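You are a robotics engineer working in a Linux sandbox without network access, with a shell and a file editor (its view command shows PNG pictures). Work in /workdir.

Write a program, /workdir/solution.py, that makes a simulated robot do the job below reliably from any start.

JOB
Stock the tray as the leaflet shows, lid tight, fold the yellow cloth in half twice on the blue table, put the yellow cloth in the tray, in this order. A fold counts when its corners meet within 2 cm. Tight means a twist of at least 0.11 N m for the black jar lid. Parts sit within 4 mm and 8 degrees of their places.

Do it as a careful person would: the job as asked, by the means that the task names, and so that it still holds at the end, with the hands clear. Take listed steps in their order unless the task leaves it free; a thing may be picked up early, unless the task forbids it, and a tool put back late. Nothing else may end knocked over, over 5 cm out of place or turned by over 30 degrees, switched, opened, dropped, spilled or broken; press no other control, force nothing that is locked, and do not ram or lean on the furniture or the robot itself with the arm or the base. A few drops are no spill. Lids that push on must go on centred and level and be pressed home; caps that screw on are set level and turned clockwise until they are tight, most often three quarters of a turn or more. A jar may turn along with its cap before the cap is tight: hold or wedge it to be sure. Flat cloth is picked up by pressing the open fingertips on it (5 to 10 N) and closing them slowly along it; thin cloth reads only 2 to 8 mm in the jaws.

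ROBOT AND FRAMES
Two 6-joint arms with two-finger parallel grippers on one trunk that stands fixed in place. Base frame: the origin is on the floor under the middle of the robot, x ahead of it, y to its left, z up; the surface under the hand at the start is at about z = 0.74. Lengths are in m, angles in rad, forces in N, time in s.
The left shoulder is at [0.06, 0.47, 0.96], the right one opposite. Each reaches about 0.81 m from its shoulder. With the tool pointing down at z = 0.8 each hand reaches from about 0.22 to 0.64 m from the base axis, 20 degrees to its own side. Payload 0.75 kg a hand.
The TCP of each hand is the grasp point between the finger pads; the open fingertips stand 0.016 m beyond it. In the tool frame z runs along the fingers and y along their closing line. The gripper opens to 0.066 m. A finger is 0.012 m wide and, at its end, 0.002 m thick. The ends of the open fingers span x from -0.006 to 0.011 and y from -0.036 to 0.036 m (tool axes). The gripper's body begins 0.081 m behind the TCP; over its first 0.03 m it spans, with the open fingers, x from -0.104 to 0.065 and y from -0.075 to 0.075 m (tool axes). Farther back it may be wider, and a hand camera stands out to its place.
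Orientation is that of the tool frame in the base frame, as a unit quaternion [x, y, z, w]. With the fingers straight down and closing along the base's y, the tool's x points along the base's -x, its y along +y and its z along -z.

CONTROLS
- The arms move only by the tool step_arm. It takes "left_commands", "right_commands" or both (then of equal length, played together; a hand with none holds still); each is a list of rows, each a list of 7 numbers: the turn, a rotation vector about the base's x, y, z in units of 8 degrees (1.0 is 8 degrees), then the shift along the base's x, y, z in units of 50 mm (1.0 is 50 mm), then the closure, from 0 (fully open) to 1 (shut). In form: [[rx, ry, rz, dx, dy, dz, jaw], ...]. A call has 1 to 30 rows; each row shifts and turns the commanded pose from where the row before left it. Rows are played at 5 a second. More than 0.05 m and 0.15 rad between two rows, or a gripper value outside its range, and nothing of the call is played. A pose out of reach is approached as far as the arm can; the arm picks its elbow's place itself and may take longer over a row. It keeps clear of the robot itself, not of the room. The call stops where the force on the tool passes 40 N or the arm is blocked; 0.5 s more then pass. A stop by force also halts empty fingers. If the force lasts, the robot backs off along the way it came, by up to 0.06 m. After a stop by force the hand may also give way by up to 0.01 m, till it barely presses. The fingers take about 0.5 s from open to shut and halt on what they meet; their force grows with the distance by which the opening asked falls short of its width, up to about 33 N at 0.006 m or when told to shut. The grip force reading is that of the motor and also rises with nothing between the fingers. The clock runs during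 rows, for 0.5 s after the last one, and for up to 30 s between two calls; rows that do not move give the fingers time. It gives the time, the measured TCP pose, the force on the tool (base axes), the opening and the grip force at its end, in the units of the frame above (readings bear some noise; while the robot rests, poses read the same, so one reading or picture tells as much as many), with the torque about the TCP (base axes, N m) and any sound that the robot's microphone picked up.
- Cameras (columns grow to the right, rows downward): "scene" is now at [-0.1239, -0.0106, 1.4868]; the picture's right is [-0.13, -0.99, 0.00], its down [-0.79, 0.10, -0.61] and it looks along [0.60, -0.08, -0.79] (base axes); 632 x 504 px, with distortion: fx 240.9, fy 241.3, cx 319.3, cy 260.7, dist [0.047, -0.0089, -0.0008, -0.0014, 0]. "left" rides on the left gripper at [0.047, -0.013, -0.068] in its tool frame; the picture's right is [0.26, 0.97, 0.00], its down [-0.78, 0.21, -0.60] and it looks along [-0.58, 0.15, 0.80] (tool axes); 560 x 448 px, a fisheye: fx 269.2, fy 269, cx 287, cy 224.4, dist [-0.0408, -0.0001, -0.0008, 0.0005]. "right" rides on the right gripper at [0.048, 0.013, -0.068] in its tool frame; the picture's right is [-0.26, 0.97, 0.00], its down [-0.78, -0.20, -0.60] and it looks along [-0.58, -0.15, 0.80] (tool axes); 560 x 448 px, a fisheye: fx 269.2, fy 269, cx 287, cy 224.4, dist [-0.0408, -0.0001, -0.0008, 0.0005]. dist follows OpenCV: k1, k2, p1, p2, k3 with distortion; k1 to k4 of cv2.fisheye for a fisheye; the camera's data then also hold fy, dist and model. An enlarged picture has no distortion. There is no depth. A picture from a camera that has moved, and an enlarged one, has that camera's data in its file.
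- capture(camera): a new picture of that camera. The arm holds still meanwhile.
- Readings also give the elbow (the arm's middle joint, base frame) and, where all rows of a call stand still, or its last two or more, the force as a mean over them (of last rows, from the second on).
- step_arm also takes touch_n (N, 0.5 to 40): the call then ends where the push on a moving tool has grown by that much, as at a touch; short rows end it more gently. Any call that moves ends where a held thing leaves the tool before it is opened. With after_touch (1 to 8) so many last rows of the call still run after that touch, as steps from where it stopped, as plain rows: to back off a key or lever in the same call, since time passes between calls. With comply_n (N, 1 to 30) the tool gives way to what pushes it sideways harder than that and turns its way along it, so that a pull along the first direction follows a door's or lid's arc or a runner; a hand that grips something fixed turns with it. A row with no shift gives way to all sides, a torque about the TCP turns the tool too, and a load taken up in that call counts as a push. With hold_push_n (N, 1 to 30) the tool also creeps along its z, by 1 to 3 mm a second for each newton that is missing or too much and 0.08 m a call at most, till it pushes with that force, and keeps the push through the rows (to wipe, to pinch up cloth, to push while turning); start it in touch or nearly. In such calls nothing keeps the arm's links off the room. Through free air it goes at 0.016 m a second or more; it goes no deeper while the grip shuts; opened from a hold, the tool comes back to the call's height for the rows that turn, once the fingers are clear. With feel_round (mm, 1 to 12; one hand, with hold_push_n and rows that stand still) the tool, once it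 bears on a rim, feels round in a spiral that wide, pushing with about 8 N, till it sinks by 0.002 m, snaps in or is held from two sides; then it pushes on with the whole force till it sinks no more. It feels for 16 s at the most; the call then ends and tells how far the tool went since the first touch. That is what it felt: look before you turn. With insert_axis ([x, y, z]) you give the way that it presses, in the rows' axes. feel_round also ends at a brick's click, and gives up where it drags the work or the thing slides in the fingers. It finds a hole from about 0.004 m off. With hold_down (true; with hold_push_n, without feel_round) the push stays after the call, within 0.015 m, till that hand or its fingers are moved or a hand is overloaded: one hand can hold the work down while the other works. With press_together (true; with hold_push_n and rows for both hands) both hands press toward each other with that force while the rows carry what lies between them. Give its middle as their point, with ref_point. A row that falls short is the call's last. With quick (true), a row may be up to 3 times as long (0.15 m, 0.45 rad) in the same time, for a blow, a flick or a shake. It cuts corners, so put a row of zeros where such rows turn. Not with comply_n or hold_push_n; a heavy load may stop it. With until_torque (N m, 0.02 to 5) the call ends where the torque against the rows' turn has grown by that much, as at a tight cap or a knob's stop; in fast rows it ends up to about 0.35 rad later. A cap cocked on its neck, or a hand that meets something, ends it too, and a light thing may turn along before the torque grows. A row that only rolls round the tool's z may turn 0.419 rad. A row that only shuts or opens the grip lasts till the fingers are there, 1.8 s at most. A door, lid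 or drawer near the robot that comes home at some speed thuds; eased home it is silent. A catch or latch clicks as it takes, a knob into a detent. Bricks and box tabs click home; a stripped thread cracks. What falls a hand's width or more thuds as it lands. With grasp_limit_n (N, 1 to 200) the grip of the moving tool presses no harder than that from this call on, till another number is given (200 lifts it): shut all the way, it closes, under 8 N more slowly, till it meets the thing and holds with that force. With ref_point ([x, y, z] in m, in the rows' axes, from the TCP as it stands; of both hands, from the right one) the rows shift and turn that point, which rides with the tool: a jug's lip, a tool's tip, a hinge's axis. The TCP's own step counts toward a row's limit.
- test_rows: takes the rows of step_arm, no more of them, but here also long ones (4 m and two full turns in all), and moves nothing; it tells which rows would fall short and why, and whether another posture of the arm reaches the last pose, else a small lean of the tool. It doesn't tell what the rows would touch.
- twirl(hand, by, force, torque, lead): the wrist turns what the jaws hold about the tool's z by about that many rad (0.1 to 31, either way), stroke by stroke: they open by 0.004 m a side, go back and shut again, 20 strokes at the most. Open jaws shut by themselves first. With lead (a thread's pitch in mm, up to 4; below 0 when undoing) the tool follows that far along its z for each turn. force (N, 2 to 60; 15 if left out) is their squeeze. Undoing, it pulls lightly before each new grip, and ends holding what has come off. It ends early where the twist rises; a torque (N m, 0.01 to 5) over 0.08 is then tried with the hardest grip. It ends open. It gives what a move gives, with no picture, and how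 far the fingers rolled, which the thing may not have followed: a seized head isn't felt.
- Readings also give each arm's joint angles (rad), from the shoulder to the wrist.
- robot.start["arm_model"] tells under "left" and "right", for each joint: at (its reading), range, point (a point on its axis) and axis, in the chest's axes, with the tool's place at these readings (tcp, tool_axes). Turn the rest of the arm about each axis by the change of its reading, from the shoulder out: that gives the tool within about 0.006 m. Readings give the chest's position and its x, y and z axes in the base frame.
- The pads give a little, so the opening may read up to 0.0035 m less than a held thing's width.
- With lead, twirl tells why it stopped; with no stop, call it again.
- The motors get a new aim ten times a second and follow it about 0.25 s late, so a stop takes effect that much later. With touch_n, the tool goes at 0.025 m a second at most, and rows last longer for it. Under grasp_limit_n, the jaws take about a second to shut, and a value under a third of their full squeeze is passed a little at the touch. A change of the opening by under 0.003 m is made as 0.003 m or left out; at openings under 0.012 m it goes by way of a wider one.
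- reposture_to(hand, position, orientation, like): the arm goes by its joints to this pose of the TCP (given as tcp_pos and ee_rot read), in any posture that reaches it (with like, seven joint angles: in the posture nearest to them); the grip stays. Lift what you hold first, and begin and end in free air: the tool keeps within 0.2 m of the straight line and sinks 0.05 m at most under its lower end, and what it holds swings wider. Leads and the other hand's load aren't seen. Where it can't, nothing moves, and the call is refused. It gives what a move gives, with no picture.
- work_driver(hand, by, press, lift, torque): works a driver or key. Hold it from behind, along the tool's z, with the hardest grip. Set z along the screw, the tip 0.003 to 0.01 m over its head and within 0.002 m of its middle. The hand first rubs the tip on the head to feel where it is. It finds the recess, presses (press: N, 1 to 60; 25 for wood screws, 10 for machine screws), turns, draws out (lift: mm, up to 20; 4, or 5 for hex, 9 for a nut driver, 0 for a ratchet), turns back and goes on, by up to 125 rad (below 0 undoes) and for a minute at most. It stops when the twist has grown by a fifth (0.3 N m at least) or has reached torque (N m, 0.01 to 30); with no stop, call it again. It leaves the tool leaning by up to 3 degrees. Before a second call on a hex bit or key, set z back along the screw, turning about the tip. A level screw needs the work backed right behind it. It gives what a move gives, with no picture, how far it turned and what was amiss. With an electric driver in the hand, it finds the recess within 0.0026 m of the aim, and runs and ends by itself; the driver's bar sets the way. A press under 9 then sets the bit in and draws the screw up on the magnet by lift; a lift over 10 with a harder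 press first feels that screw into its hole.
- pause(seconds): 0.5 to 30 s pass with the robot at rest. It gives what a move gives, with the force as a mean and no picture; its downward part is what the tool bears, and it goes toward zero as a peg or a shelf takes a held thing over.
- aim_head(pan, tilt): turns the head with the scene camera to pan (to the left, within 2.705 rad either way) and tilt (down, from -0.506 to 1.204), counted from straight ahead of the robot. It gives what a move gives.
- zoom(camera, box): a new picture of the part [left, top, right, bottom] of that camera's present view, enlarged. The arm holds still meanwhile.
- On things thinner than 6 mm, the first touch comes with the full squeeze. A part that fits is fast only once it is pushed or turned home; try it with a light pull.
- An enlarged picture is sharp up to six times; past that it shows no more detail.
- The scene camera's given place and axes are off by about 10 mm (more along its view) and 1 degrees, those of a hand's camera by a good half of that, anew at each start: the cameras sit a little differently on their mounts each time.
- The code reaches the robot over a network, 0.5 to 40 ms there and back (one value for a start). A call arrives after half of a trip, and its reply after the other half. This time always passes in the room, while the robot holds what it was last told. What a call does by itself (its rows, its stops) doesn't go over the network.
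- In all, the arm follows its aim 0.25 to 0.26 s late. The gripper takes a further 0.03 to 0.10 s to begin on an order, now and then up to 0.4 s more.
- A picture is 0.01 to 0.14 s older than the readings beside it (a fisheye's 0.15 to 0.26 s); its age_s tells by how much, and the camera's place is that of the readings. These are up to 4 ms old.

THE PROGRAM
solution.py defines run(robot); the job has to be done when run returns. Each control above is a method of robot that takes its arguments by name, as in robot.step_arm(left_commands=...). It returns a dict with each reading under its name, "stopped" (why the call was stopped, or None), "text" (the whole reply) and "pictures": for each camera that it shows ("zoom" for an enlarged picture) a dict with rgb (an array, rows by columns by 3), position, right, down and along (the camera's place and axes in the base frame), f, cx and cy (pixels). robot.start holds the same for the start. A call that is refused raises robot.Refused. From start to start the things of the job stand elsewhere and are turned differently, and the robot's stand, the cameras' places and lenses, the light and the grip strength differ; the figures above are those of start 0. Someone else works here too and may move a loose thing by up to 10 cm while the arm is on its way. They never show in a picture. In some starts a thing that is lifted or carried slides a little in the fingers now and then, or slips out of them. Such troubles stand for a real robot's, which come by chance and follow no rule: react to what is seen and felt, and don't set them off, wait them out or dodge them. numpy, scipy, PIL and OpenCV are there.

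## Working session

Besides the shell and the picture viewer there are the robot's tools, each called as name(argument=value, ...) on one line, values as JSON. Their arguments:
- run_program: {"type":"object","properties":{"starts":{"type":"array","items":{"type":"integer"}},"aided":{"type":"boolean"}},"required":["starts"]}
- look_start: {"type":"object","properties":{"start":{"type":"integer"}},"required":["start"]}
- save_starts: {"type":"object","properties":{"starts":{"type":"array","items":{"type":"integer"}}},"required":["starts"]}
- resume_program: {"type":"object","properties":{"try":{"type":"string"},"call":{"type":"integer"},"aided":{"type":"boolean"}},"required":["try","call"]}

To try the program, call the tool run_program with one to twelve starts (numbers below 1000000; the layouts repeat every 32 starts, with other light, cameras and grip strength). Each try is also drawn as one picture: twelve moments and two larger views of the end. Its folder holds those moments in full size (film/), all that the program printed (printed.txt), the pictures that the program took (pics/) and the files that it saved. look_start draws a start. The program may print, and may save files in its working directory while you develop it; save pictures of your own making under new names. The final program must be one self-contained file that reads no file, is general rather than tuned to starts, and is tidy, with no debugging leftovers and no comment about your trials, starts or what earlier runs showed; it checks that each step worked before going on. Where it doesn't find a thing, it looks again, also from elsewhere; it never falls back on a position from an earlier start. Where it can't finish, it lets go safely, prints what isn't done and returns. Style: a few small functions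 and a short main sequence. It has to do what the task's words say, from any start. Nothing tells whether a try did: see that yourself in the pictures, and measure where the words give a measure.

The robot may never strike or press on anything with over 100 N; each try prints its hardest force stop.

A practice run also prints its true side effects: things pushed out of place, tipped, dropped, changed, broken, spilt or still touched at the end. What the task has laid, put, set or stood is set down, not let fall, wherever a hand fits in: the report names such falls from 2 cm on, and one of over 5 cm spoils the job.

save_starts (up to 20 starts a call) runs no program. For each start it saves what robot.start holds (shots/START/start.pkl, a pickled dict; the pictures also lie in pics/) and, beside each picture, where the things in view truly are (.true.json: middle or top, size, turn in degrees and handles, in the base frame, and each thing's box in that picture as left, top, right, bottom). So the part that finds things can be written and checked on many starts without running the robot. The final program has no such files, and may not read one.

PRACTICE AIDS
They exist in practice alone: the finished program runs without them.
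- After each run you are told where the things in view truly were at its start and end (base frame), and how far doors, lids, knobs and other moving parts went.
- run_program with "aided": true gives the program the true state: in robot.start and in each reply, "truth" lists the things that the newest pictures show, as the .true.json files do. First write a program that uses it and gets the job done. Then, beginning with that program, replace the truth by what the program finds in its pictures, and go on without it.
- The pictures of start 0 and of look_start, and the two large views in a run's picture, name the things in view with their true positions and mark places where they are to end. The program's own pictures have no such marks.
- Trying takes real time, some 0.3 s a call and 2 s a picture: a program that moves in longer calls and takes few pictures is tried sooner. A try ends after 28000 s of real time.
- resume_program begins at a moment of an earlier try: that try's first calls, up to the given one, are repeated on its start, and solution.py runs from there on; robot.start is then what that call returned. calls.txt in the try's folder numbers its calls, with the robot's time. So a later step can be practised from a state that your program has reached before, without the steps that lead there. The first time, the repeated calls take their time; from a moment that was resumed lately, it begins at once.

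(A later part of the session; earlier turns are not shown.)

```bash
cd /workdir && for s in 10 11 13 19 22; do echo "=== $s"; grep -E "variant|trailing|strip|trouble|snap (rubbed|lay|held|fold1|gathered|fold2|end)|step" runs/031_start$s/log.txt | sed -e 's/(\[\[.*\]\], /(/' -e "s/array//g" | cut -c1-150; done
```

```text
=== 10
[77 t=115] variant {'limit': 640, 'rub': 1, 'middle': 1}
[78 t=115] step 0.29 end 0.156 0.024 176
[95 t=141] step 0.64 end 0.33 0.022 166
[114 t=170] step 0.69 end 0.32 0.021 -142
[143 t=210] step 1.01 end 0.319 0.014 -175
[173 t=253] step 0.92 end 0.319 0.016 169
[201 t=292] snap rubbed (0.81) [261, 299, 269, 301, 405, 396] [('left', ([0.526, 0.206, 0.849]), 0.0021), ('right', ([ 0.526, -0.089,  0.852]), 0.0015
[205 t=300] snap lay (0.65) [244, 296, 245, 301, 389, 383] [('left', ([ 0.582, -0.039,  0.896]), 0.0018), ('right', ([ 0.287, -0.033,  0.902]), 0.0015
[205 t=300] trailing 1 0.347 0.028 89 [-0.207  0.012  0.157] [0.4481 0.1712 0.742 ]
[205 t=300] trouble the cloth did not lie flat
[206 t=300] snap trouble (0.65) [244, 296, 246, 301, 389, 383] [('left', ([ 0.582, -0.039,  0.896]), 0.0018), ('right', ([ 0.287, -0.033,  0.902]), 0.
[211 t=316] variant {'limit': 640, 'rub': 0, 'middle': 1}
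[212 t=316] step 0.35 end 0.254 0.021 154
[230 t=343] step 0.34 end 0.101 0.038 -141
[249 t=373] step 0.3 end 0.112 0.007 -149
[268 t=403] step 0.64 end 0.311 0.024 178
[297 t=442] step 0.94 end 0.316 0.017 170
[322 t=473] trouble the cloth could not be carried
[323 t=473] snap trouble (0.37) [284, 292, 295, 299, 363, 188] [('left', ([0.287, 0.154, 1.015]), 0.0015)]
[328 t=489] variant {'limit': 640, 'rub': 1, 'middle': 1}
[329 t=489] step 0.28 end 0.076 0.026 -161
[347 t=514] step 0.38 end 0.071 0.013 -142
[367 t=546] step 0.36 end 0.096 0.011 -141
[386 t=580] step 0.5 end 0.28 0.047 140
[405 t=611] step 0.72 end 0.301 0.027 155
[435 t=654] trouble practice time is up
[436 t=654] snap trouble (0.84) [311, 286, 225, 305, 388, 405] [('left', ([0.587, 0.148, 0.761]), 0.0021)]
=== 11
[77 t=118] variant {'limit': 640, 'rub': 0, 'middle': 0}
[78 t=118] step 0.29 end 0.181 0.017 -142
[96 t=144] step 0.37 end 0.149 0.016 179
[116 t=174] step 0.65 end 0.152 0.029 -176
[134 t=207] step 0.97 end 0.311 0.005 -174
[161 t=241] snap rubbed (0.84) [289, 308, 281, 313, 419, 424] [('left', ([0.523, 0.196, 0.85 ]), 0.0018), ('right', ([ 0.515, -0.094,  0.85 ]), 0.0016
[165 t=249] snap lay (0.69) [269, 300, 268, 313, 403, 411] [('left', ([ 0.571, -0.043,  0.9  ]), 0.0018), ('right', ([ 0.283, -0.036,  0.899]), 0.0014
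[165 t=249] trailing 1 0.317 0.003 89 [-0.213  0.005  0.158] [0.4375 0.1737 0.742 ]
[167 t=253] snap held (0.49) [23, 307, 23, 314, 317, 306] [('left', ([0.584, 0.163, 0.753]), 0.0018), ('right', ([0.294, 0.17 , 0.752]), 0.0014)]
[172 t=262] snap fold1 (0.5) [12, 312, 5, 316, 319, 309] []
[172 t=262] strip 0.494 0.156 0.007 177 [0.276  0.1099 0.744 ]
[196 t=290] snap gathered (0.44) [16, 267, 5, 265, 268, 264] [('left', ([0.322, 0.152, 0.749]), 0.0024), ('right', ([0.311, 0.044, 0.742]), 0.0032)]
[200 t=298] snap lay (0.4) [16, 268, 24, 262, 259, 272] [('left', ([0.504, 0.041, 0.852]), 0.0024), ('right', ([ 0.504, -0.067,  0.848]), 0.0032)]
[200 t=298] trailing 2 0.165 0.003 176 [-0.241 -0.003  0.106] [0.263  0.0012 0.744 ]
[202 t=301] snap held (0.26) [16, 43, 24, 37, 30, 51] [('left', ([0.293, 0.062, 0.757]), 0.0024), ('right', ([ 0.284, -0.048,  0.761]), 0.0032)]
[207 t=310] snap fold2 (0.27) [15, 14, 24, 21, 8, 36] []
[207 t=310] variant {'limit': 640, 'rub': 1, 'middle': 1}
[208 t=310] step 0.28 end 0.177 0.012 177
[226 t=337] step 0.41 end 0.072 0.032 -142
[245 t=367] step 0.6 end 0.296 0.035 155
[280 t=416] step 0.75 end 0.342 0.01 173
[316 t=461] step 0.73 end 0.315 0.007 168
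[347 t=501] snap rubbed (0.48) [311, 116, 309, 145, 329, 341] [('left', ([0.521, 0.199, 0.851]), 0.0022), ('right', ([ 0.515, -0.094,  0.846]), 0.002)
[351 t=508] snap lay (0.38) [311, 137, 307, 132, 338, 332] [('left', ([ 0.572, -0.046,  0.899]), 0.0022), ('right', ([ 0.282, -0.038,  0.898]), 0.0022
[351 t=508] trailing 1 0.474 0.068 87 [-0.107  0.087  0.157] [0.5201 0.0598 0.742 ]
[351 t=508] trouble the cloth did not lie flat
[352 t=508] snap trouble (0.38) [310, 136, 307, 132, 338, 331] [('left', ([ 0.572, -0.046,  0.899]), 0.0022), ('right', ([ 0.282, -0.038,  0.898]), 0.
[357 t=525] variant {'limit': 640, 'rub': 0, 'middle': 1}
[358 t=525] step 0.23 end 0.131 0.037 -154
[376 t=550] step 0.33 end 0.286 0.034 145
[395 t=581] step 0.97 end 0.315 0.006 178
[422 t=616] snap rubbed (0.82) [309, 278, 308, 280, 422, 409] [('left', ([0.523, 0.201, 0.852]), 0.0018), ('right', ([ 0.517, -0.092,  0.85 ]), 0.0016
[426 t=624] snap lay (0.69) [311, 265, 295, 262, 415, 386] [('left', ([ 0.57 , -0.044,  0.901]), 0.002), ('right', ([ 0.284, -0.041,  0.898]), 0.0016)
[426 t=624] trailing 1 0.318 0.007 85 [-0.213  0.01   0.157] [0.454  0.1686 0.742 ]
[428 t=628] snap held (0.5) [312, 13, 303, 32, 305, 311] [('left', ([0.6  , 0.148, 0.754]), 0.002), ('right', ([0.309, 0.174, 0.751]), 0.0016)]
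[433 t=637] snap fold1 (0.51) [314, 9, 311, 13, 308, 317] []
[433 t=637] strip 0.497 0.158 0.008 176 [0.2911 0.1085 0.744 ]
[456 t=675] snap gathered (0.41) [267, 14, 257, 12, 256, 267] [('left', ([0.448, 0.146, 0.742]), 0.004), ('right', ([0.44 , 0.04 , 0.743]), 0.0034)]
[459 t=682] snap held (0.24) [11, 23, 29, 7, 28, 16] [('left', ([0.428, 0.039, 0.759]), 0.004), ('right', ([ 0.424, -0.068,  0.755]), 0.0034)]
[464 t=693] snap fold2 (0.26) [10, 22, 28, 7, 28, 16] []
[482 t=724] snap end (0.26) [10, 20, 26, 4, 27, 12] []
=== 13
[78 t=118] variant {'limit': 640, 'rub': 0, 'middle': 1}
[79 t=118] step 0.3 end 0.15 0.009 -172
[97 t=143] step 0.52 end 0.318 0.032 154
[115 t=172] step 0.73 end 0.316 0.015 -144
[145 t=213] step 1.0 end 0.318 0.013 178
[172 t=250] snap rubbed (0.94) [291, 311, 292, 313, 430, 425] [('left', ([0.519, 0.204, 0.851]), 0.0018), ('right', ([ 0.519, -0.087,  0.852]), 0.0018
[176 t=258] snap lay (0.94) [291, 311, 292, 313, 430, 425] [('left', ([ 0.572, -0.038,  0.9  ]), 0.0018), ('right', ([ 0.286, -0.034,  0.901]), 0.0018
[176 t=258] trailing 1 0.32 0.003 88 [-0.202  0.002  0.159] [0.4394 0.1651 0.742 ]
[178 t=262] snap held (0.94) [291, 311, 292, 313, 430, 425] [('left', ([0.588, 0.151, 0.751]), 0.0018), ('right', ([0.299, 0.16 , 0.751]), 0.0018)]
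[183 t=270] snap fold1 (0.5) [7, 314, 12, 313, 309, 318] []
[183 t=270] strip 0.502 0.159 0.006 177 [0.2761 0.1    0.744 ]
[206 t=299] snap gathered (0.42) [6, 259, 15, 265, 259, 266] [('left', ([0.435, 0.136, 0.744]), 0.0034), ('right', ([0.427, 0.029, 0.743]), 0.0033)]
[209 t=305] snap held (0.08) [6, 33, 23, 32, 28, 36] [('left', ([0.428, 0.044, 0.756]), 0.0034), ('right', ([ 0.429, -0.066,  0.755]), 0.0033)]
[214 t=316] snap fold2 (0.26) [8, 17, 21, 21, 10, 24] []
[214 t=316] variant {'limit': 640, 'rub': 1, 'middle': 0}
[215 t=316] step 0.26 end 0.165 0.008 177
[233 t=342] step 0.21 end 0.137 0.036 -140
[253 t=373] step 0.18 end 0.077 0.024 -172
[273 t=404] step 0.43 end 0.166 0.025 -160
[291 t=433] step 0.53 end 0.28 0.02 -140
[310 t=464] step 0.99 end 0.315 0.005 -180
[336 t=498] snap rubbed (0.8) [316, 281, 312, 261, 408, 420] [('left', ([0.519, 0.206, 0.85 ]), 0.0018), ('right', ([ 0.519, -0.09 ,  0.85 ]), 0.0016)
[340 t=506] snap lay (0.67) [313, 261, 312, 253, 405, 404] [('left', ([ 0.576, -0.039,  0.899]), 0.0018), ('right', ([ 0.281, -0.035,  0.9  ]), 0.0016
[340 t=506] trailing 1 0.319 0.007 90 [-0.203  0.005  0.158] [0.4333 0.1662 0.742 ]
[342 t=509] snap held (0.51) [317, 19, 312, 16, 310, 320] [('left', ([0.584, 0.161, 0.751]), 0.0018), ('right', ([0.287, 0.157, 0.751]), 0.0016)]
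[347 t=518] snap fold1 (0.5) [311, 9, 313, 14, 305, 319] []
[347 t=518] strip 0.501 0.159 0.006 -178 [0.2759 0.0855 0.744 ]
[371 t=545] snap gathered (0.5) [311, 9, 313, 14, 305, 319] [('left', ([0.314, 0.135, 0.749]), 0.0036), ('right', ([0.316, 0.024, 0.743]), 0.0061)]
[375 t=553] snap lay (0.5) [311, 9, 313, 14, 305, 319] [('left', ([0.504, 0.047, 0.851]), 0.0036), ('right', ([ 0.504, -0.068,  0.849]), 0.0042)]
[375 t=553] trailing 2 0.159 0.01 177 [-0.241  0.009  0.106] [0.2636 0.0135 0.744 ]
[377 t=557] snap held (0.26) [34, 22, 32, 19, 43, 16] [('left', ([0.294, 0.073, 0.758]), 0.0036), ('right', ([ 0.286, -0.041,  0.758]), 0.0042)]
[382 t=568] snap fold2 (0.26) [18, 22, 30, 20, 32, 9] []
[400 t=598] snap end (0.26) [19, 19, 36, 17, 34, 17] []
=== 19
[75 t=109] variant {'limit': 640, 'rub': 0, 'middle': 0}
[76 t=109] step 0.31 end 0.111 0.019 -171
[94 t=137] step 0.38 end 0.094 0.004 -150
[112 t=167] step 0.97 end 0.315 0.006 -178
[141 t=202] trouble the cloth could not be picked up
[142 t=202] snap trouble (0.93) [307, 279, 305, 279, 425, 403] [('left', ([0.296, 0.199, 0.747]), 0.0017)]
[147 t=224] variant {'limit': 640, 'rub': 1, 'middle': 0}
[148 t=224] step 0.27 end 0.179 0.012 -170
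[167 t=250] step 0.31 end 0.211 0.04 156
[187 t=281] step 0.3 end 0.113 0.009 -151
[207 t=311] step 0.75 end 0.27 0.013 -155
[245 t=363] step 0.34 end 0.177 0.012 -174
[265 t=397] step 0.34 end 0.059 0.019 -140
[283 t=428] step 0.54 end 0.31 0.037 140
[302 t=460] step 0.98 end 0.316 0.008 -178
[328 t=494] snap rubbed (0.81) [269, 315, 269, 301, 419, 399] [('left', ([0.521, 0.235, 0.846]), 0.0014), ('right', ([ 0.52 , -0.063,  0.85 ]), 0.002)
[332 t=502] snap lay (0.59) [248, 305, 240, 301, 395, 383] [('left', ([ 0.575, -0.039,  0.903]), 0.0014), ('right', ([ 0.28 , -0.036,  0.902]), 0.002)
[332 t=502] trailing 1 0.318 0.008 90 [-0.179 -0.004  0.16 ] [0.4229 0.1419 0.742 ]
[334 t=505] snap held (0.46) [27, 312, 28, 302, 318, 298] [('left', ([0.576, 0.134, 0.752]), 0.0014), ('right', ([0.279, 0.132, 0.749]), 0.002)]
[339 t=514] snap fold1 (0.46) [14, 312, 24, 301, 314, 300] []
[339 t=514] strip 0.459 0.145 0.004 179 [0.2617 0.0806 0.744 ]
[368 t=551] snap gathered (0.42) [17, 284, 22, 284, 295, 274] [('left', ([0.305, 0.124, 0.75 ]), 0.002), ('right', ([0.313, 0.025, 0.744]), 0.0064)]
[372 t=559] snap lay (0.43) [186, 243, 101, 201, 240, 270] [('left', ([0.505, 0.053, 0.85 ]), 0.002), ('right', ([ 0.504, -0.049,  0.849]), 0.0064)]
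[372 t=559] trailing 2 0.182 0.036 -174 [-0.257  0.021  0.105] [ 0.2466 -0.0041  0.744 ]
[372 t=559] trouble the cloth did not lie flat
[373 t=559] snap trouble (0.43) [186, 243, 101, 201, 240, 270] [('left', ([0.505, 0.053, 0.85 ]), 0.002), ('right', ([ 0.504, -0.049,  0.849]), 0.0064
[378 t=578] variant {'limit': 640, 'rub': 0, 'middle': 1}
[379 t=578] step 0.35 end 0.155 0.014 180
[396 t=603] step 0.47 end 0.228 0.02 -166
[416 t=634] step 0.38 end 0.232 0.043 142
[434 t=663] trouble practice time is up
[435 t=663] snap trouble (0.89) [300, 314, 277, 284, 430, 399] [('left', ([0.547, 0.256, 0.762]), 0.0017)]
=== 22
[74 t=108] variant {'limit': 640, 'rub': 1, 'middle': 0}
[75 t=108] step 0.31 end 0.13 0.027 160
[93 t=135] step 0.46 end 0.187 0.015 -172
[107 t=152] trouble the cloth could not be carried
[108 t=152] snap trouble (0.4) [204, 236, 171, 194, 83, 381] [('left', ([0.607, 0.238, 0.846]), 0.0022)]
[113 t=168] variant {'limit': 640, 'rub': 0, 'middle': 0}
[114 t=168] step 0.38 end 0.109 0.025 -168
[132 t=193] step 0.32 end 0.175 0.039 170
[152 t=223] step 0.33 end 0.131 0.023 -162
[171 t=256] step 0.57 end 0.28 0.018 -154
[190 t=288] step 0.72 end 0.237 0.029 176
[210 t=321] step 0.37 end 0.114 0.042 169
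[230 t=356] step 0.66 end 0.297 0.032 -150
[259 t=398] step 0.9 end 0.31 0.027 178
[278 t=428] step 0.9 end 0.311 0.027 176
[307 t=467] step 0.88 end 0.313 0.009 178
[334 t=503] snap rubbed (0.78) [312, 280, 292, 253, 401, 404] [('left', ([0.573, 0.203, 0.849]), 0.0019), ('right', ([ 0.573, -0.087,  0.852]), 0.0022
[338 t=511] snap lay (0.59) [304, 223, 286, 236, 376, 371] [('left', ([ 0.628, -0.016,  0.9  ]), 0.0019), ('right', ([ 0.34 , -0.012,  0.9  ]), 0.0022
[338 t=511] trailing 1 0.322 0.009 90 [-0.179  0.002  0.158] [0.4858 0.165  0.742 ]
[340 t=515] snap held (0.44) [311, 24, 290, 23, 309, 293] [('left', ([0.633, 0.155, 0.754]), 0.0019), ('right', ([0.342, 0.156, 0.752]), 0.0022)]
[345 t=523] snap fold1 (0.45) [312, 29, 291, 22, 310, 293] []
[345 t=523] strip 0.448 0.14 0.01 -179 [0.3255 0.1005 0.744 ]
[373 t=558] snap gathered (0.41) [288, 28, 279, 27, 285, 281] [('left', ([0.363, 0.142, 0.748]), 0.0028), ('right', ([0.376, 0.052, 0.742]), 0.0028)]
[377 t=566] snap lay (0.32) [185, 112, 239, 36, 263, 160] [('left', ([0.559, 0.04 , 0.853]), 0.0028), ('right', ([ 0.56 , -0.059,  0.848]), 0.0025)]
[377 t=566] trailing 2 0.132 0.032 180 [-0.241  0.043  0.106] [0.3189 0.0344 0.744 ]
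[377 t=566] trouble the cloth did not lie flat
[378 t=566] snap trouble (0.32) [185, 112, 239, 36, 263, 160] [('left', ([0.559, 0.04 , 0.853]), 0.0028), ('right', ([ 0.56 , -0.059,  0.848]), 0.0025
[383 t=585] variant {'limit': 640, 'rub': 1, 'middle': 1}
[384 t=585] step 0.26 end 0.156 0.017 -145
[401 t=610] step 0.32 end 0.168 0.043 142
[437 t=658] trouble practice time is up
[438 t=658] snap trouble (0.3) [170, 140, 115, 158, 68, 238] [('left', ([0.613, 0.237, 0.767]), 0.0037)]
```

```bash
cd /workdir && cat src/10_geometry.py src/20_view.py src/30_arm.py
```

```text
from collections import namedtuple

import cv2
import numpy as np
from scipy.spatial import ConvexHull, cKDTree
from scipy.spatial.transform import Rotation

TABLE = 0.74  # height of the table top; the arms are calibrated against it
UP = np.array([0.0, 0.0, 1.0])


class Trouble(Exception):
    """A step could not be done."""


# ---------------------------------------------------------------- geometry

def unit(v):
    v = np.asarray(v, float)
    return v / (np.linalg.norm(v, axis=-1, keepdims=True) + 1e-12)


def length(v):
    return np.linalg.norm(v, axis=-1)


def frame(at=(0, 0, 0), turn=(0, 0, 0)):
    """4 x 4 pose from a place and a rotation vector."""
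    pose = np.eye(4)
    pose[:3, :3] = cv2.Rodrigues(np.array(turn, float))[0]
    pose[:3, 3] = at
    return pose


def turn_of(pose):
    return Rotation.from_matrix(pose[:3, :3]).as_rotvec()


def apply(pose, points):
    return np.asarray(points, float) @ pose[:3, :3].T + pose[:3, 3]


def inv(pose):
    return np.linalg.inv(pose)


def shifted(pose, by):
    return frame(by) @ pose


def raised(pose, by):
    return shifted(pose, by * UP)


def nudged(pose, x):
    """The pose shifted by x[:3] and turned about its own origin by x[3:], in base axes."""
    return frame(pose[:3, 3] + x[:3], x[3:]) @ frame(-pose[:3, 3]) @ pose


def gap(start, end):
    """The nudge that takes start to end."""
    return np.r_[end[:3, 3] - start[:3, 3], turn_of(end @ inv(start))]


def tool(at, heading=0.0, lean=0.0):
    """Tool pose whose fingers point down, leaning by `lean` towards `heading` (degrees)."""
    return frame(at, np.radians(heading) * UP) @ frame(turn=(0, np.radians(180 - lean), 0))


def bearing(v):
    return np.degrees(np.arctan2(v[1], v[0]))


def towards(degrees):
    return np.array([np.cos(np.radians(degrees)), np.sin(np.radians(degrees)), 0.0])


def wrapped(degrees):
    return (degrees + 180) % 360 - 180


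def solve(residual, x, spread, rounds=3, tolerance=np.inf):
    """Robust Gauss-Newton with a zero-mean prior; gives the solution and its information."""
    x, spread = np.array(x, float), np.asarray(spread, float)
    for _ in range(rounds):
        r = residual(x)
        slope = np.stack([(residual(x + d) - r) / 1e-4 for d in np.diag(spread * 1e-4)], 1)
        weighted = slope.T / (1 + (r / tolerance) ** 2)
        information = weighted @ slope + np.eye(len(x))
        x -= spread * np.linalg.solve(information, weighted @ r + x / spread)
    return x, information / np.outer(spread, spread)


# ---------------------------------------------------------------- pictures

COLOURS = {"table": (90, 130, 165), "white": (190, 203, 198), "balm": (220, 240, 125), "green": (67, 135, 93),
           "lime": (95, 215, 102), "brown": (56, 53, 55), "label": (38, 87, 170), "orange": (190, 114, 67),
           "wood": (92, 61, 48), "black": (51, 55, 58), "cloth": (205, 180, 75)}


def stated_pose(picture):
    pose = frame(picture["position"])
    axes = np.array([picture["right"], picture["down"], picture["along"]]).T
    pose[:3, :3] = Rotation.from_matrix(axes).as_matrix()
    return pose


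class View:
    """A picture together with the corrected pose of its camera."""

    def __init__(self, picture, correction, hand=None, width=0.0):
        self.picture, self.hand, self.width = picture, hand, width
        self.rgb = np.asarray(picture["rgb"], np.float32)
        self.smooth = blur(self.rgb, 0.9)
        self.pose = correction @ stated_pose(picture)
        self.eye, self.maps = self.pose[:3, 3], {}

    def likeness(self, name):
        """How much each pixel looks like a colour, from 0 to 1, in the light that the blue table shows."""
        if name not in self.maps:
            blue = self.rgb[self.rgb[..., 2] > 1.3 * self.rgb[..., 0] + 10]
            light = np.median(blue, 0) / COLOURS["table"] if len(blue) > 2000 else 1
            have, want = self.smooth / light + 15, np.add(COLOURS[name], 15)
            tint = length(have / have.sum(-1, keepdims=True) - want / want.sum())
            shade = np.log(have.sum(-1) / want.sum())
            self.maps[name] = np.float32(np.exp(-(tint / 0.08) ** 2 - (shade / 0.8) ** 2))
        return self.maps[name]

    def project(self, points):
        p = self.picture
        x, y, z = np.moveaxis((np.asarray(points, float) - self.eye) @ self.pose[:3, :3], -1, 0)
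        k = p.get("dist")
        if p.get("model") == "fisheye":
            r = np.hypot(x, y) + 1e-12
            angle = np.arctan2(r, z)
            scale = angle * np.polyval([k[3], k[2], k[1], k[0], 1], angle ** 2) / r
            a, b = x * scale, y * scale
        else:
            a, b = x / np.maximum(z, 1e-3), y / np.maximum(z, 1e-3)
            if k is not None:
                r2 = np.minimum(a * a + b * b, 3.0)
                scale = np.polyval([k[4], k[1], k[0], 1], r2)
                a, b = (a * scale + 2 * k[2] * a * b + k[3] * (r2 + 2 * a * a),
                        b * scale + 2 * k[3] * a * b + k[2] * (r2 + 2 * b * b))
        return np.stack([p["cx"] + p["f"] * a, p["cy"] + p.get("fy", p["f"]) * b], -1)

    def contains(self, pixels):
        size = np.array(self.rgb.shape[1::-1])
        inside = np.all((pixels > 2) & (pixels < size - 3), axis=-1)
        if self.picture.get("model") == "fisheye":
            inside &= length(pixels - size / 2) < 0.49 * size[0]
        return inside

    def hidden(self, points):
        """Which of these points lie behind the fingers of the hand that goes with this view."""
        if self.hand is None:
            return np.zeros(np.shape(points)[:-1], bool)
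        points, eye = apply(inv(self.hand), points), apply(inv(self.hand), self.eye)
        ray = unit(points - eye)[..., None, :]
        near = np.maximum(-ray @ eye - 0.075, 0.03)
        steps = np.minimum(near + np.arange(0, 0.11, 0.004), length(points - eye)[..., None])
        return hand_distance(eye + ray * steps[..., None], self.width).min(-1) < 0.0015


def sample(image, pixels):
    """Bilinear values of an image at an array of pixel positions."""
    count = pixels[..., 0].size
    flat = np.zeros((-count % 1024 + count, 2), np.float32)
    flat[:count] = pixels.reshape(-1, 2)
    values = cv2.remap(image, flat.reshape(-1, 1024, 2), None, cv2.INTER_LINEAR, borderMode=cv2.BORDER_REPLICATE)
    return values.reshape(len(flat), -1)[:count].reshape(pixels.shape[:-1] + image.shape[2:])


def blur(image, sigma):
    return cv2.GaussianBlur(np.asarray(image, np.float32), (0, 0), sigma)


def largest(mask):
    """The largest patch of a mask, without specks and threads."""
    count, labels, stats, _ = cv2.connectedComponentsWithStats(cv2.morphologyEx(np.uint8(mask), cv2.MORPH_OPEN, np.ones((3, 3))))
    return np.uint8(labels == 1 + stats[1:, cv2.CC_STAT_AREA].argmax() if count > 1 else labels)


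def plane_grid(low, high, step, z):
    xs, ys = (np.arange(a, b, step) for a, b in zip(low, high))
    return np.stack(np.meshgrid(xs, ys, [z], indexing="ij"), -1)[:, :, 0]


def edge_pixels(view, edges, pose):
    """Picture positions and inward normals of a shape's edge points."""
    points, along, inward = edges[:3]
    at, ahead, inside = (view.project(apply(pose, points + 1e-4 * d)) for d in (0, along, inward))
    normal = unit((ahead - at)[:, ::-1] * [1, -1])
    return at, normal * np.sign(((inside - at) * normal).sum(1))[:, None]


def find_edges(view, shape, pose, reach):
    """For each edge point of the shape, the best matching picture edge within `reach` pixels."""
    edges = shape.edges(apply(inv(pose), view.eye), reach)
    at, normal = edge_pixels(view, edges, pose)
    steps = np.arange(-reach - 1, reach + 1.01, 0.5)
    strength = shape.contrast(sample(view.smooth, at[:, None] + steps[:, None] * normal[:, None]), edges, reach)
    steps = steps[1:-1]
    best = (strength * np.exp(-0.3 * (steps / reach) ** 2)).argmax(1)
    inner = np.clip(best, 1, len(steps) - 2)
    before, peak, after = (strength[np.arange(len(at)), inner + d] for d in (-1, 0, 1))
    offset = steps[inner] + 0.5 * np.clip((after - before) / np.maximum(2 * (2 * peak - before - after), 1e-3), -1, 1)
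    seen = view.contains(at) & ~view.hidden(apply(pose, edges[0]))
    found = seen & (best == inner) & (peak > 4)
    targets = at + (offset - edges[3])[:, None] * normal
    return edges[0][found], targets[found], normal[found], seen.sum()


def fit_shape(views, shape, place, spread, x=None, reaches=(8, 5, 3, 2)):
    """Fit x so that the shape at the poses place(x), one for each view, lies on the pictures' edges.

    Gives x and, for each view, the share of the shape's visible edges that match.
    """
    x = np.zeros(len(spread)) if x is None else x
    for reach in reaches:
        matches = [find_edges(view, shape, pose, reach) for view, pose in zip(views, place(x))]

        def misses(x):
            return [((view.project(apply(pose, points)) - targets) * normals).sum(1)
                    for view, pose, (points, targets, normals, _) in zip(views, place(x), matches)]

        noise = max(1.0, reach / 2)
        x = solve(lambda x: np.concatenate(misses(x)) / noise, x, spread, 3, 0.5)[0]
    return x, np.array([(np.abs(miss) < 1.2).sum() / max(match[3], 30) for miss, match in zip(misses(x), matches)])


# ---------------------------------------------------------------- arms

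OPEN = 0.066
WRIST, REACH = (0, 0, -0.2), 0.594  # the wrist in tool axes, and how far from the shoulder it may go
PINCH = np.array([0.002, 0, 0.01])  # where in tool axes the fingers take hold
BODY = np.array([(-0.12, 0, -0.081), (0.068, 0, -0.058), (0, 0.078, -0.08), (0, -0.078, -0.08)])  # its corners
JOINTS = [0, 1, 3, 4, 5, 6]
SLACK = np.array([1.5, 13, 5, 2, 2.5, 1.5]) * 1e-3  # how far friction lets each joint trail its aim (rad)
# spread of an arm's errors: joint zeros, place and turn of its base, place and turn of its camera
ARM_SPREAD = np.r_[0.03, 0.02, 0.02, 0.08, 0.04, 0.05, [0.004] * 3, [0.01] * 3, [0.006] * 3, [0.008] * 3]


def hand_distance(points, width):
    """Rough distance of points (tool axes) from a gripper that is open by `width`."""
    x, y, z = np.moveaxis(points, -1, 0)
    y, back = np.abs(y), 0.016 - z
    out = y - width / 2

    def box(x0, x1, half, z0, z1):
        return np.max([x0 - x, x - x1, y - half, z0 - z, z - z1], 0)

    fingers = np.max([-back, back - 0.1, -out, 0.9 * (out - np.minimum(0.003 + 0.48 * back, 0.04)),
                      -x - 0.006 - 0.2 * back, 0.9 * (x - np.minimum(0.007 + 0.45 * back, 0.035))], 0)
    return np.min([fingers, box(-0.035, 0.04, 0.078, -0.25, -0.08), box(0.035, 0.068, 0.028, -0.1, -0.058),
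                   box(-0.12, 0, 0.026, -0.15, -0.081)], 0)


class Arm:
    """One arm: its calibrated kinematics and its moves. All poses are true poses, not readings."""

    def __init__(self, robot, side):
        self.robot, self.side = robot, side
        model = robot.start["arm_model"][side]
        chest = np.array(robot.start["chest position"])
        self.zero = np.array(model["at"])[JOINTS]
        self.pivots = np.array(model["point"])[JOINTS] + chest
        self.axes = unit(np.array(model["axis"])[JOINTS])
        self.home = frame(model["tcp"] + chest, Rotation.from_matrix(np.array(model["tool_axes"]).T).as_rotvec())
        self.shoulder = self.pivots[1]
        self.sign = np.sign(self.shoulder[1])
        self.limits = np.array(model["range"])[JOINTS] + [0.04, -0.04]
        self.limits[2, 0] = 0.6  # never quite stretched out
        self.error = np.zeros(len(ARM_SPREAD))
        self.camera = inv(self.read_pose(robot.start)) @ stated_pose(robot.start["pictures"][side])
        self.reply, self.closure, self.drive, self.bite = robot.start, 0.0, np.zeros(6), 0.0

    def read_pose(self, reply):
        return frame(reply[self.side + "_tcp_pos"], Rotation.from_quat(reply[self.side + "_ee_rot"]).as_rotvec())

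    def chain(self, q):
        """Nominal tool pose and Jacobian at the joint angles q."""
        pose, pivots, axes = np.eye(4), [], []
        for pivot, axis, angle in zip(self.pivots, self.axes, q - self.zero):
            pivots.append(apply(pose, pivot))
            axes.append(pose[:3, :3] @ axis)
            link = frame(turn=axis * angle)
            link[:3, 3] = pivot - link[:3, :3] @ pivot
            pose = pose @ link
        pose = pose @ self.home
        return pose, np.vstack([np.cross(axes, pose[:3, 3] - np.array(pivots)).T, np.transpose(axes)])

    def base(self, error):
        return frame(self.shoulder + error[6:9], error[9:12]) @ frame(-self.shoulder)

    def correction(self, q, error):
        """What turns a pose read at the joint angles q into the true one."""
        return self.base(error) @ self.chain(q + error[:6])[0] @ inv(self.chain(q)[0])

    def camera_correction(self, q, error):
        read = self.chain(q)[0]
        mount = nudged(self.camera, error[12:]) @ inv(self.camera)
        return self.correction(q, error) @ read @ mount @ inv(read)

    @property
    def q(self):
        return np.array(self.reply[self.side + "_joint angles"])[JOINTS]

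    @property
    def pose(self):
        return self.correction(self.q, self.error) @ self.read_pose(self.reply)

    @property
    def width(self):
        return self.reply[self.side + "_grip_width"]

    @property
    def force(self):
        return np.array(self.reply[self.side + "_ft_force"])

    def pose_at(self, q):
        return self.base(self.error) @ self.chain(q + self.error[:6])[0]

    def joints_for(self, pose, q=None):
        """Joint readings at which the tool has this pose, searched from q, and whether it gets there."""
        pose = inv(self.base(self.error)) @ pose
        if q is None:
            wrist, sense = apply(pose, WRIST) - self.shoulder, self.axes[0, 2]
            elbow = 0.2 + 2 * np.arccos(min(length(wrist) / 0.606, 0.99))
            shoulder = 1.47 - elbow / 2 - np.arcsin(wrist[2] / length(wrist))
            q = np.array([np.radians(bearing(wrist)) * sense, shoulder, elbow, 0, 0, 0])
            q[3:] = Rotation.from_rotvec(turn_of(inv(self.chain(q)[0]) @ pose)).as_euler("ZYZ") * [sense, 1, sense]
        else:
            q = q + self.error[:6]
        for _ in range(20):
            now, jacobian = self.chain(q)
            miss = gap(now, pose)
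            if length(miss) < 1e-5:
                break
            step = np.linalg.solve(jacobian.T @ jacobian + 1e-5 * np.eye(6), jacobian.T @ miss)
            q = q + step * min(1, 0.4 / np.abs(step).max())
        return q - self.error[:6], length(miss) < 1e-3

    def stretch(self, pose):
        return length(apply(pose, WRIST) - self.shoulder)

    def strain(self, pose):
        """How awkward this pose is for the arm: 0 at ease, infinite out of reach."""
        if not 0.22 < self.stretch(pose) < REACH:
            return np.inf
        q, found = self.joints_for(pose)
        if not found or q[4] < 0.25 or np.any(q < self.limits[:, 0]) or np.any(q > self.limits[:, 1]):
            return np.inf
        return max(self.stretch(pose) - 0.55, 0) * 25 + max(0.6 - q[4], 0) * 3 + (q[3] / 2) ** 2 + (q[5] / 2.5) ** 2

    def within_reach(self, pose):
        out = apply(pose, WRIST) - self.shoulder
        level = length(out[:2])
        return shifted(pose, -np.r_[out[:2], 0] / level * max(level - np.sqrt((REACH - 0.002) ** 2 - out[2] ** 2), 0))

    def swing(self, start, end):
        """Poses on the way from start to end when the joints turn evenly."""
        a, b = self.joints_for(start, self.q)[0], self.joints_for(end)[0]
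        way = gap(start, end)
        count = int(max(length(way[:3]) / 0.04, np.abs(b - a).max() / 0.13, length(way[3:]) / 0.13)) + 1
        return [self.pose_at(a + (b - a) * k / count) for k in range(count + 1)]

    def aim(self, q):
        """The commanded pose that holds the joints at q against sag and friction."""
        sag = np.array([0, -0.012 - 0.016 * np.sin(q[1] + 0.2), -0.01, 0, 0.002, 0])
        return self.chain(q + sag + SLACK * self.drive)[0]

    def rows(self, poses, counts):
        """Rows that take the tool through these poses, with so many rows for each."""
        true, q, rows = self.pose, self.joints_for(self.pose, self.q)[0], []
        aim = self.aim(q)
        for pose, count in zip(poses, counts):
            for k in range(1, count + 1):
                before, q = q, self.joints_for(nudged(true, gap(true, pose) * k / count), q)[0]
                self.drive = np.where(np.abs(q - before) > 0.001, np.sign(q - before), self.drive)
                step, aim = gap(aim, self.aim(q)), self.aim(q)
                parts = int(max(length(step[:3]) / 0.049, length(step[3:]) / 0.145)) + 1
                rows += [np.r_[step[3:] / np.radians(8), step[:3] / 0.05] / parts] * parts
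            true = pose
        return [[*map(float, row), self.closure] for row in rows]

    def counts(self, poses, speed):
        """How many rows each leg through the poses takes at this speed."""
        ways = [gap(start, end) for start, end in zip([self.pose, *poses], poses)]
        return [int(max(length(way[:3]) * 5, length(way[3:]) * 1.6) / speed) + 1 for way in ways]

    def play(self, rows, **options):
        return play_both({self: rows}, **options)

    def rest(self, count=1):
        return [[0.0] * 6 + [self.closure]] * count

    def move(self, *poses, speed=0.2, **options):
        """Go through the poses in straight lines; gives why the move was stopped, if it was."""
        stopped = self.play(self.rows(poses, self.counts(poses, speed)), **options)
        trace("move", self.side, np.round(poses[-1][:3, 3], 4), np.round(gap(poses[-1], self.pose) * ([1e3] * 3 + [57] * 3), 1), self.force, self.width, stopped or "")  #DEV
        return stopped

    def lower(self, pose):
        """Go down to the pose in shrinking steps that correct sideways; gives whether nothing halted the hand."""
        stalls = 0
        while (height := self.pose[2, 3] - pose[2, 3]) > 0.0012 and stalls < 3:
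            down = min(height, max(height / 2, 0.004), 0.015)
            stopped = self.move(raised(pose, height - down), speed=0.08)
            stalls = 3 if stopped else (stalls + 1) * (self.pose[2, 3] - pose[2, 3] > height - 0.3 * down)
        return height < 0.004

    def way(self, direction):
        """A true direction in the axes of the rows."""
        q = self.joints_for(shifted(self.pose, 0.005 * direction), self.q)[0]
        return unit(gap(self.chain(self.joints_for(self.pose, self.q)[0])[0], self.chain(q)[0])[:3])

    def nudge(self, shift):
        """One plain row for a small true shift."""
        return [0.0, 0.0, 0.0, *map(float, self.way(unit(shift)) * length(shift) / 0.05), self.closure]

    def press(self, force, rows=None, **options):
        """Bear down with this force, at rest or through the rows."""
        stopped = self.play(rows or self.rest(5), hold_push_n=force, insert_axis=self.way(-UP).tolist(), **options)
        trace("press", self.side, np.round(self.pose[:3, 3], 4), self.force, self.reply[self.side + "_ft_torque"], self.width, (stopped or "")[:70])  #DEV
        self.drive[1] = 1
        return stopped

    def ease(self):
        """Take the push away again, without lifting."""
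        for _ in range(4):
            if self.force[2] > 5:
                self.play([self.nudge(UP * min(self.force[2] - 2, 15) / 1000)])

    def grip(self, width, wait=4, **options):
        self.closure = float(np.clip(1 - width / OPEN, 0, 1))
        self.play(self.rest(wait), **options)
        return self.width

    def look(self, box=None):
        self.play(self.rest())
        q = self.q
        if box is None:
            picture = self.robot.capture(camera=self.side)["pictures"][self.side]
        else:
            picture = self.robot.zoom(camera=self.side, box=box)["pictures"]["zoom"]
        view = View(picture, self.camera_correction(q, self.error), self.pose, self.width)
        view.q = q
        return view


def play_both(rows, **options):
    """Play each arm's rows at once; gives why they were stopped, if they were."""
    most = max(map(len, rows.values()))
    for i in range(0, most, 30):
        reply = next(iter(rows)).robot.step_arm(**options, **{
            arm.side + "_commands": (rows[arm] + arm.rest(most))[i:min(i + 30, most)] for arm in rows})
        for arm in rows:
            arm.reply = reply
        if reply["stopped"]:
            break
    return reply["stopped"]


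def together(paths, speed=0.2):
    """Take both hands through their poses at once; `paths` gives equally many for each arm."""
    counts = np.max([arm.counts(poses, speed) for arm, poses in paths.items()], 0)
    stopped = play_both({arm: arm.rows(poses, counts) for arm, poses in paths.items()})
    for arm, poses in paths.items(): trace("move2", arm.side, np.round(poses[-1][:3, 3], 4), np.round(gap(poses[-1], arm.pose) * ([1e3] * 3 + [57] * 3), 1), arm.force, arm.width, stopped or "")  #DEV
    return stopped
```

```bash
cd /workdir && cat dev/snapn.py; python3 dev/snapn.py 031 5 0.6 fold1,fold2 0 1 2 4 8 11 13 2>&1 | tail -3
```

```text
import sys,glob,cv2,numpy as np,re
# snapn.py run cols scale names(comma) starts...
run,cols,scale,names=sys.argv[1],int(sys.argv[2]),float(sys.argv[3]),sys.argv[4].split(','); imgs=[]
for s in sys.argv[5:]:
    s,_,rng=s.partition(':'); lo,hi=map(int,rng.split('-')) if rng else (0,1e9)
    d=f'/workdir/runs/{run}_start{s}'
    for l in open(d+'/log.txt'):
        m=re.match(r'\[(\d+) t=(\d+)\] snap (\w+)',l)
        if m and m.group(3) in names and lo<=int(m.group(1))<=hi:
            i=cv2.imread(f'{d}/{int(m.group(1)):04d}_snap.png'); i=cv2.resize(i,None,fx=scale,fy=scale,interpolation=cv2.INTER_AREA); cv2.putText(i,s,(4,i.shape[0]-6),0,0.7,(0,255,255),2); imgs.append(i)
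h=max(i.shape[0] for i in imgs); w=max(i.shape[1] for i in imgs); out=np.zeros((h*-(-len(imgs)//cols),w*cols,3),np.uint8)
for k,i in enumerate(imgs): out[k//cols*h:k//cols*h+i.shape[0],k%cols*w:k%cols*w+i.shape[1]]=i
cv2.imwrite('/tmp/m.png',out); print(out.shape,len(imgs))
(1510, 1895, 3) 21
```

View /tmp/m.png

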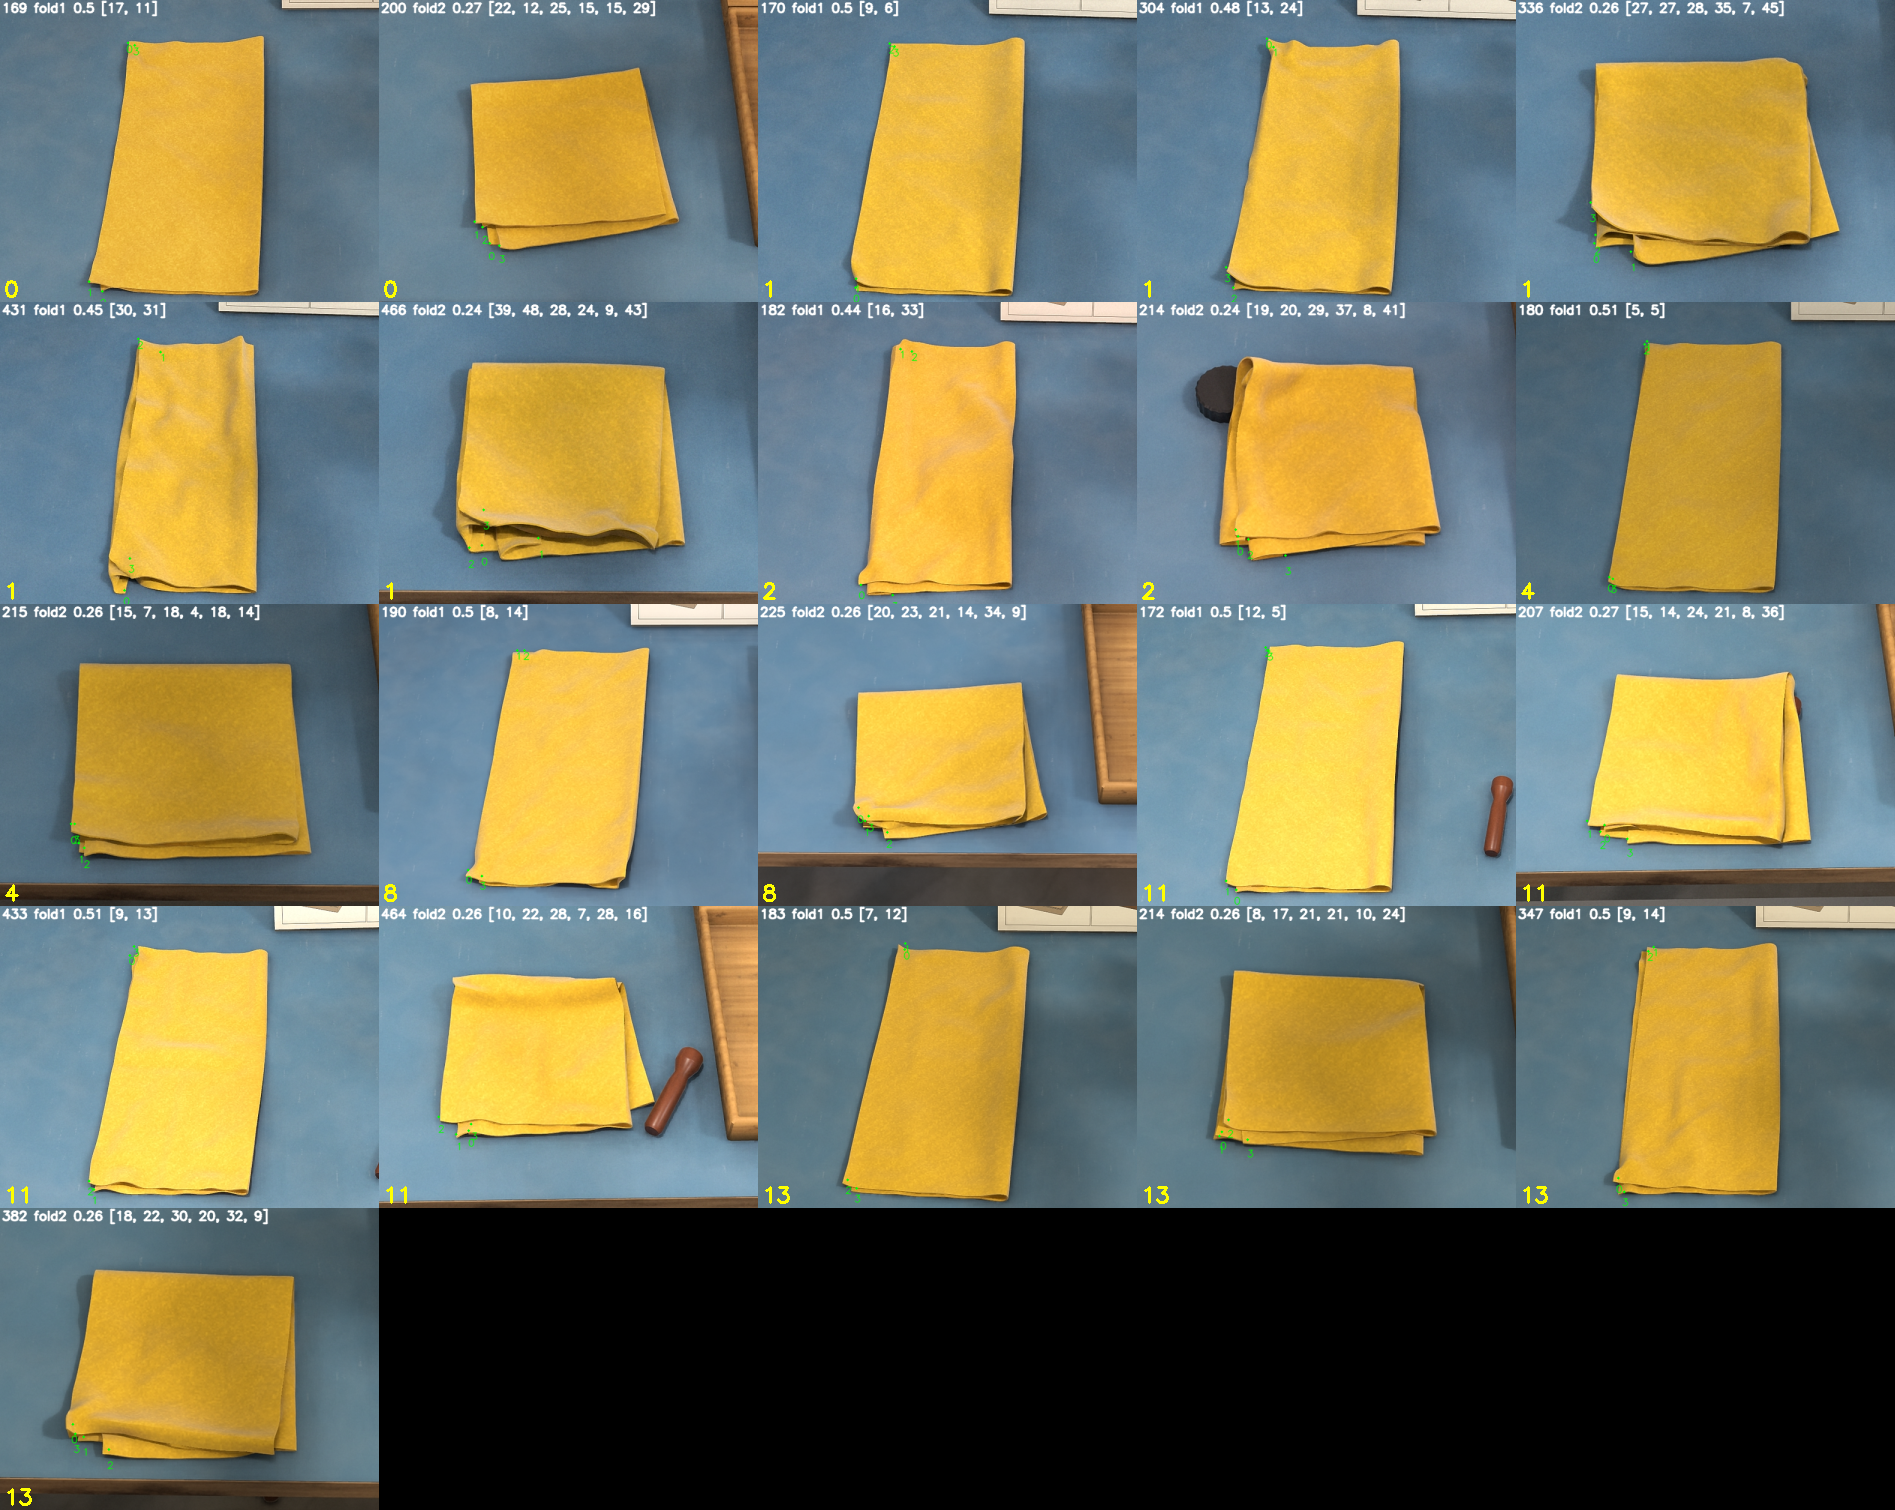

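```bash
cd /workdir && ls runs | sed 's/_start.*//' | uniq -c | tr '\n' ' '; echo; for r in 016 017 018 019 020 021 023 026 027 028 029 030; do for d in runs/${r}_*; do echo "$d: $(grep -o '] snap [a-z0-9]*' $d/log.txt | awk '{print $3}' | uniq | tr '\n' ' ' | cut -c1-150)"; done | head -3; done; cat exp/fold1.py exp/fold2.py exp/crease.py exp/iron.py
```

```text
      1 002       1 004       1 005       1 006       3 007       2 008       3 009      12 010       3 011       2 012       7 013       8 014       8 015       8 016       1 017       1 018       1 019      12 020       1 021      12 022       1 023      12 024      12 025       1 026       1 027       1 028       1 029       1 030      12 031 
runs/016_start0: spread lay spread lay spread lay spread lay spread lay spread lay spread 
runs/016_start1: spread lay spread lay spread lay spread lay spread lay spread 
runs/016_start18: spread lay spread 
runs/017_start8: fold1 fold2 hang end 
runs/018_start0: fold1 fold2 hang end 
runs/019_start8: 
runs/020_start0: spread lay spread lay spread lay held fold1 lay held fold2 hang end 
runs/020_start1: spread lay spread lay spread lay held fold1 lay held fold2 hang end 
runs/020_start18: spread lay spread lay held fold1 lay held fold2 hang end 
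runs/021_start6: 
runs/023_start0: 
runs/026_start22: 
runs/027_start22: gathered hang fold2 
runs/028_start22: 
runs/029_start22: 
runs/030_start22: 
def ends(b):
    o=see_cloth(b); hands=[level(fingertips(a)) for a in b.arms]
    side=unit(hands[0]-hands[1]); back=unit(np.cross(UP,side))
    for _ in range(2):
        cs=[o.points[(o.points@(back+s*side)).argmax()] for s in (1,-1)]
        side=unit(cs[0]-cs[1]); back=np.cross(UP,side)
    mid=(cs[0]+cs[1])/2; mid=mid+back*np.percentile((o.points[length(o.points-mid)<0.1]-mid)@back,50)
    trace('ends',cs,mid)
    return [Spot(mid+s*side*SIDE/2,unit(back+s*side)) for s in (1,-1)]
def run(robot):
    b=resumed(robot); t0=time.time()
    try:
        fold_back(b,{a:upright(a) for a in b.arms},ends(b)); checkpoint(b,'fold1'); trace(truth('yellow cloth'))
        second_fold(b); checkpoint(b,'fold2'); stow(b); b.park(); snap(b,'end'); trace(truth('yellow cloth'))
    except Trouble as e: print(e)
    print(t0,time.time())
VARIANT={'limit':4000}
def run(robot):
    b=resumed(robot)
    o=see_cloth(b,2); o=second_fold(b,o)
VARIANT={}
def corners(): return np.array(truth('yellow cloth')['own_corners'])
def shot(b,name,at,r=0.06):
    v=b.look(np.array(at),r); img=np.uint8(v.rgb).copy()
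    cv2.putText(img,f'{REC.n} {name}',(3,25),0,0.8,(255,255,255),2,cv2.LINE_AA); draw('snap',img)
    trace('shot',name,np.round(corners()*1000).astype(int).tolist())
def poke(b,arm,at,heading,force=8):
    arm.closure=1.0
    pose=tool(level(at),heading)@frame(-TIPS)
    arm.move(raised(pose,0.035)); arm.move(raised(pose,0.006),speed=0.08); arm.press(force); arm.move(raised(pose,0.035))
def run(robot):
    b=resumed(robot); L,R=b.arms
    release(L); b.park()
    o=see_cloth(b); c=corners(); mid=c.mean(0)
    shot(b,'c1 before',c[1]); shot(b,'c0 before',c[0])
    b.travel(R,tool(level(c[1],0.06),0))
    inward=unit((mid-c[1])*[1,1,0])
    poke(b,R,c[1]+0.008*inward,0); b.park(R); shot(b,'c1 poked tip',c[1])
    b.travel(R,tool(level(c[1],0.06),0))
    for d in (0.018,0.03): poke(b,R,c[1]+d*inward,0,15)
    b.park(R); shot(b,'c1 poked more',c[1])
    # fresh places on the near edge
    o=see_cloth(b); end=o.end(-b.desk[:3,0],0.06); out=end.pose[:3,0]
    for arm,y,bite,wait in ((L,-0.148,0.016,0),(L,-0.07,0.022,0),(R,0.0,0.032,0),(R,0.07,0.012,0)):
        BITES[1]=bite
        o=see_cloth(b); end=o.end(-b.desk[:3,0],0.06); out=end.pose[:3,0]
        at=apply(end.pose,(0,y,0)); ok=pinch(b,arm,o.spot(at,out))
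        arm.move(raised(arm.pose,0.03)); trace('held',bite,arm.width)
        arm.move(raised(arm.pose,-0.043),speed=0.08)
        release(arm); b.park(arm); shot(b,f'bite {bite}',at)
    shot(b,'all',mid,0.2)
VARIANT={'limit':4000}
def shot(b,k,name):
    b.left.move(raised(b.left.pose,0.0)); c=np.array(truth('yellow cloth')['own_corners'])[k]
    v=b.look(c,0.07); draw('snap',v.rgb); trace(name,cloth_truth())
def run(robot):
    b=resumed(robot); b.park(); see_cloth(b); arm=b.left
    for k in (1,0):
        cs=np.array(truth('yellow cloth')['own_corners']); c=cs[k]; out=unit(level(c)-level(cs.mean(0)))
        shot(b,k,'before')
        arm.closure=1.0
        hd=bearing(out)+180 if k==1 else bearing(out)
        hd=wrapped(hd)
        pose=lambda far,z: reaching(arm,tool(level(c+far*out,z),hd))
        b.travel(arm,arm.within_reach(pose(-0.012,0.06))); arm.lower(pose(-0.012,0.004)); arm.press(10,arm.rest(10)); arm.move(pose(-0.012,0.05),pose(-0.012,0.2)); b.park(arm)
        shot(b,k,'pressed')
        b.travel(arm,arm.within_reach(pose(-0.05,0.06))); arm.move(pose(-0.05,0.02)); arm.move(pose(-0.05,0.006),speed=0.05); arm.move(pose(0.02,0.005),speed=0.05);  arm.move(pose(0.02,0.05),pose(0,0.2)); b.park(arm)
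        shot(b,k,'stroked')
```

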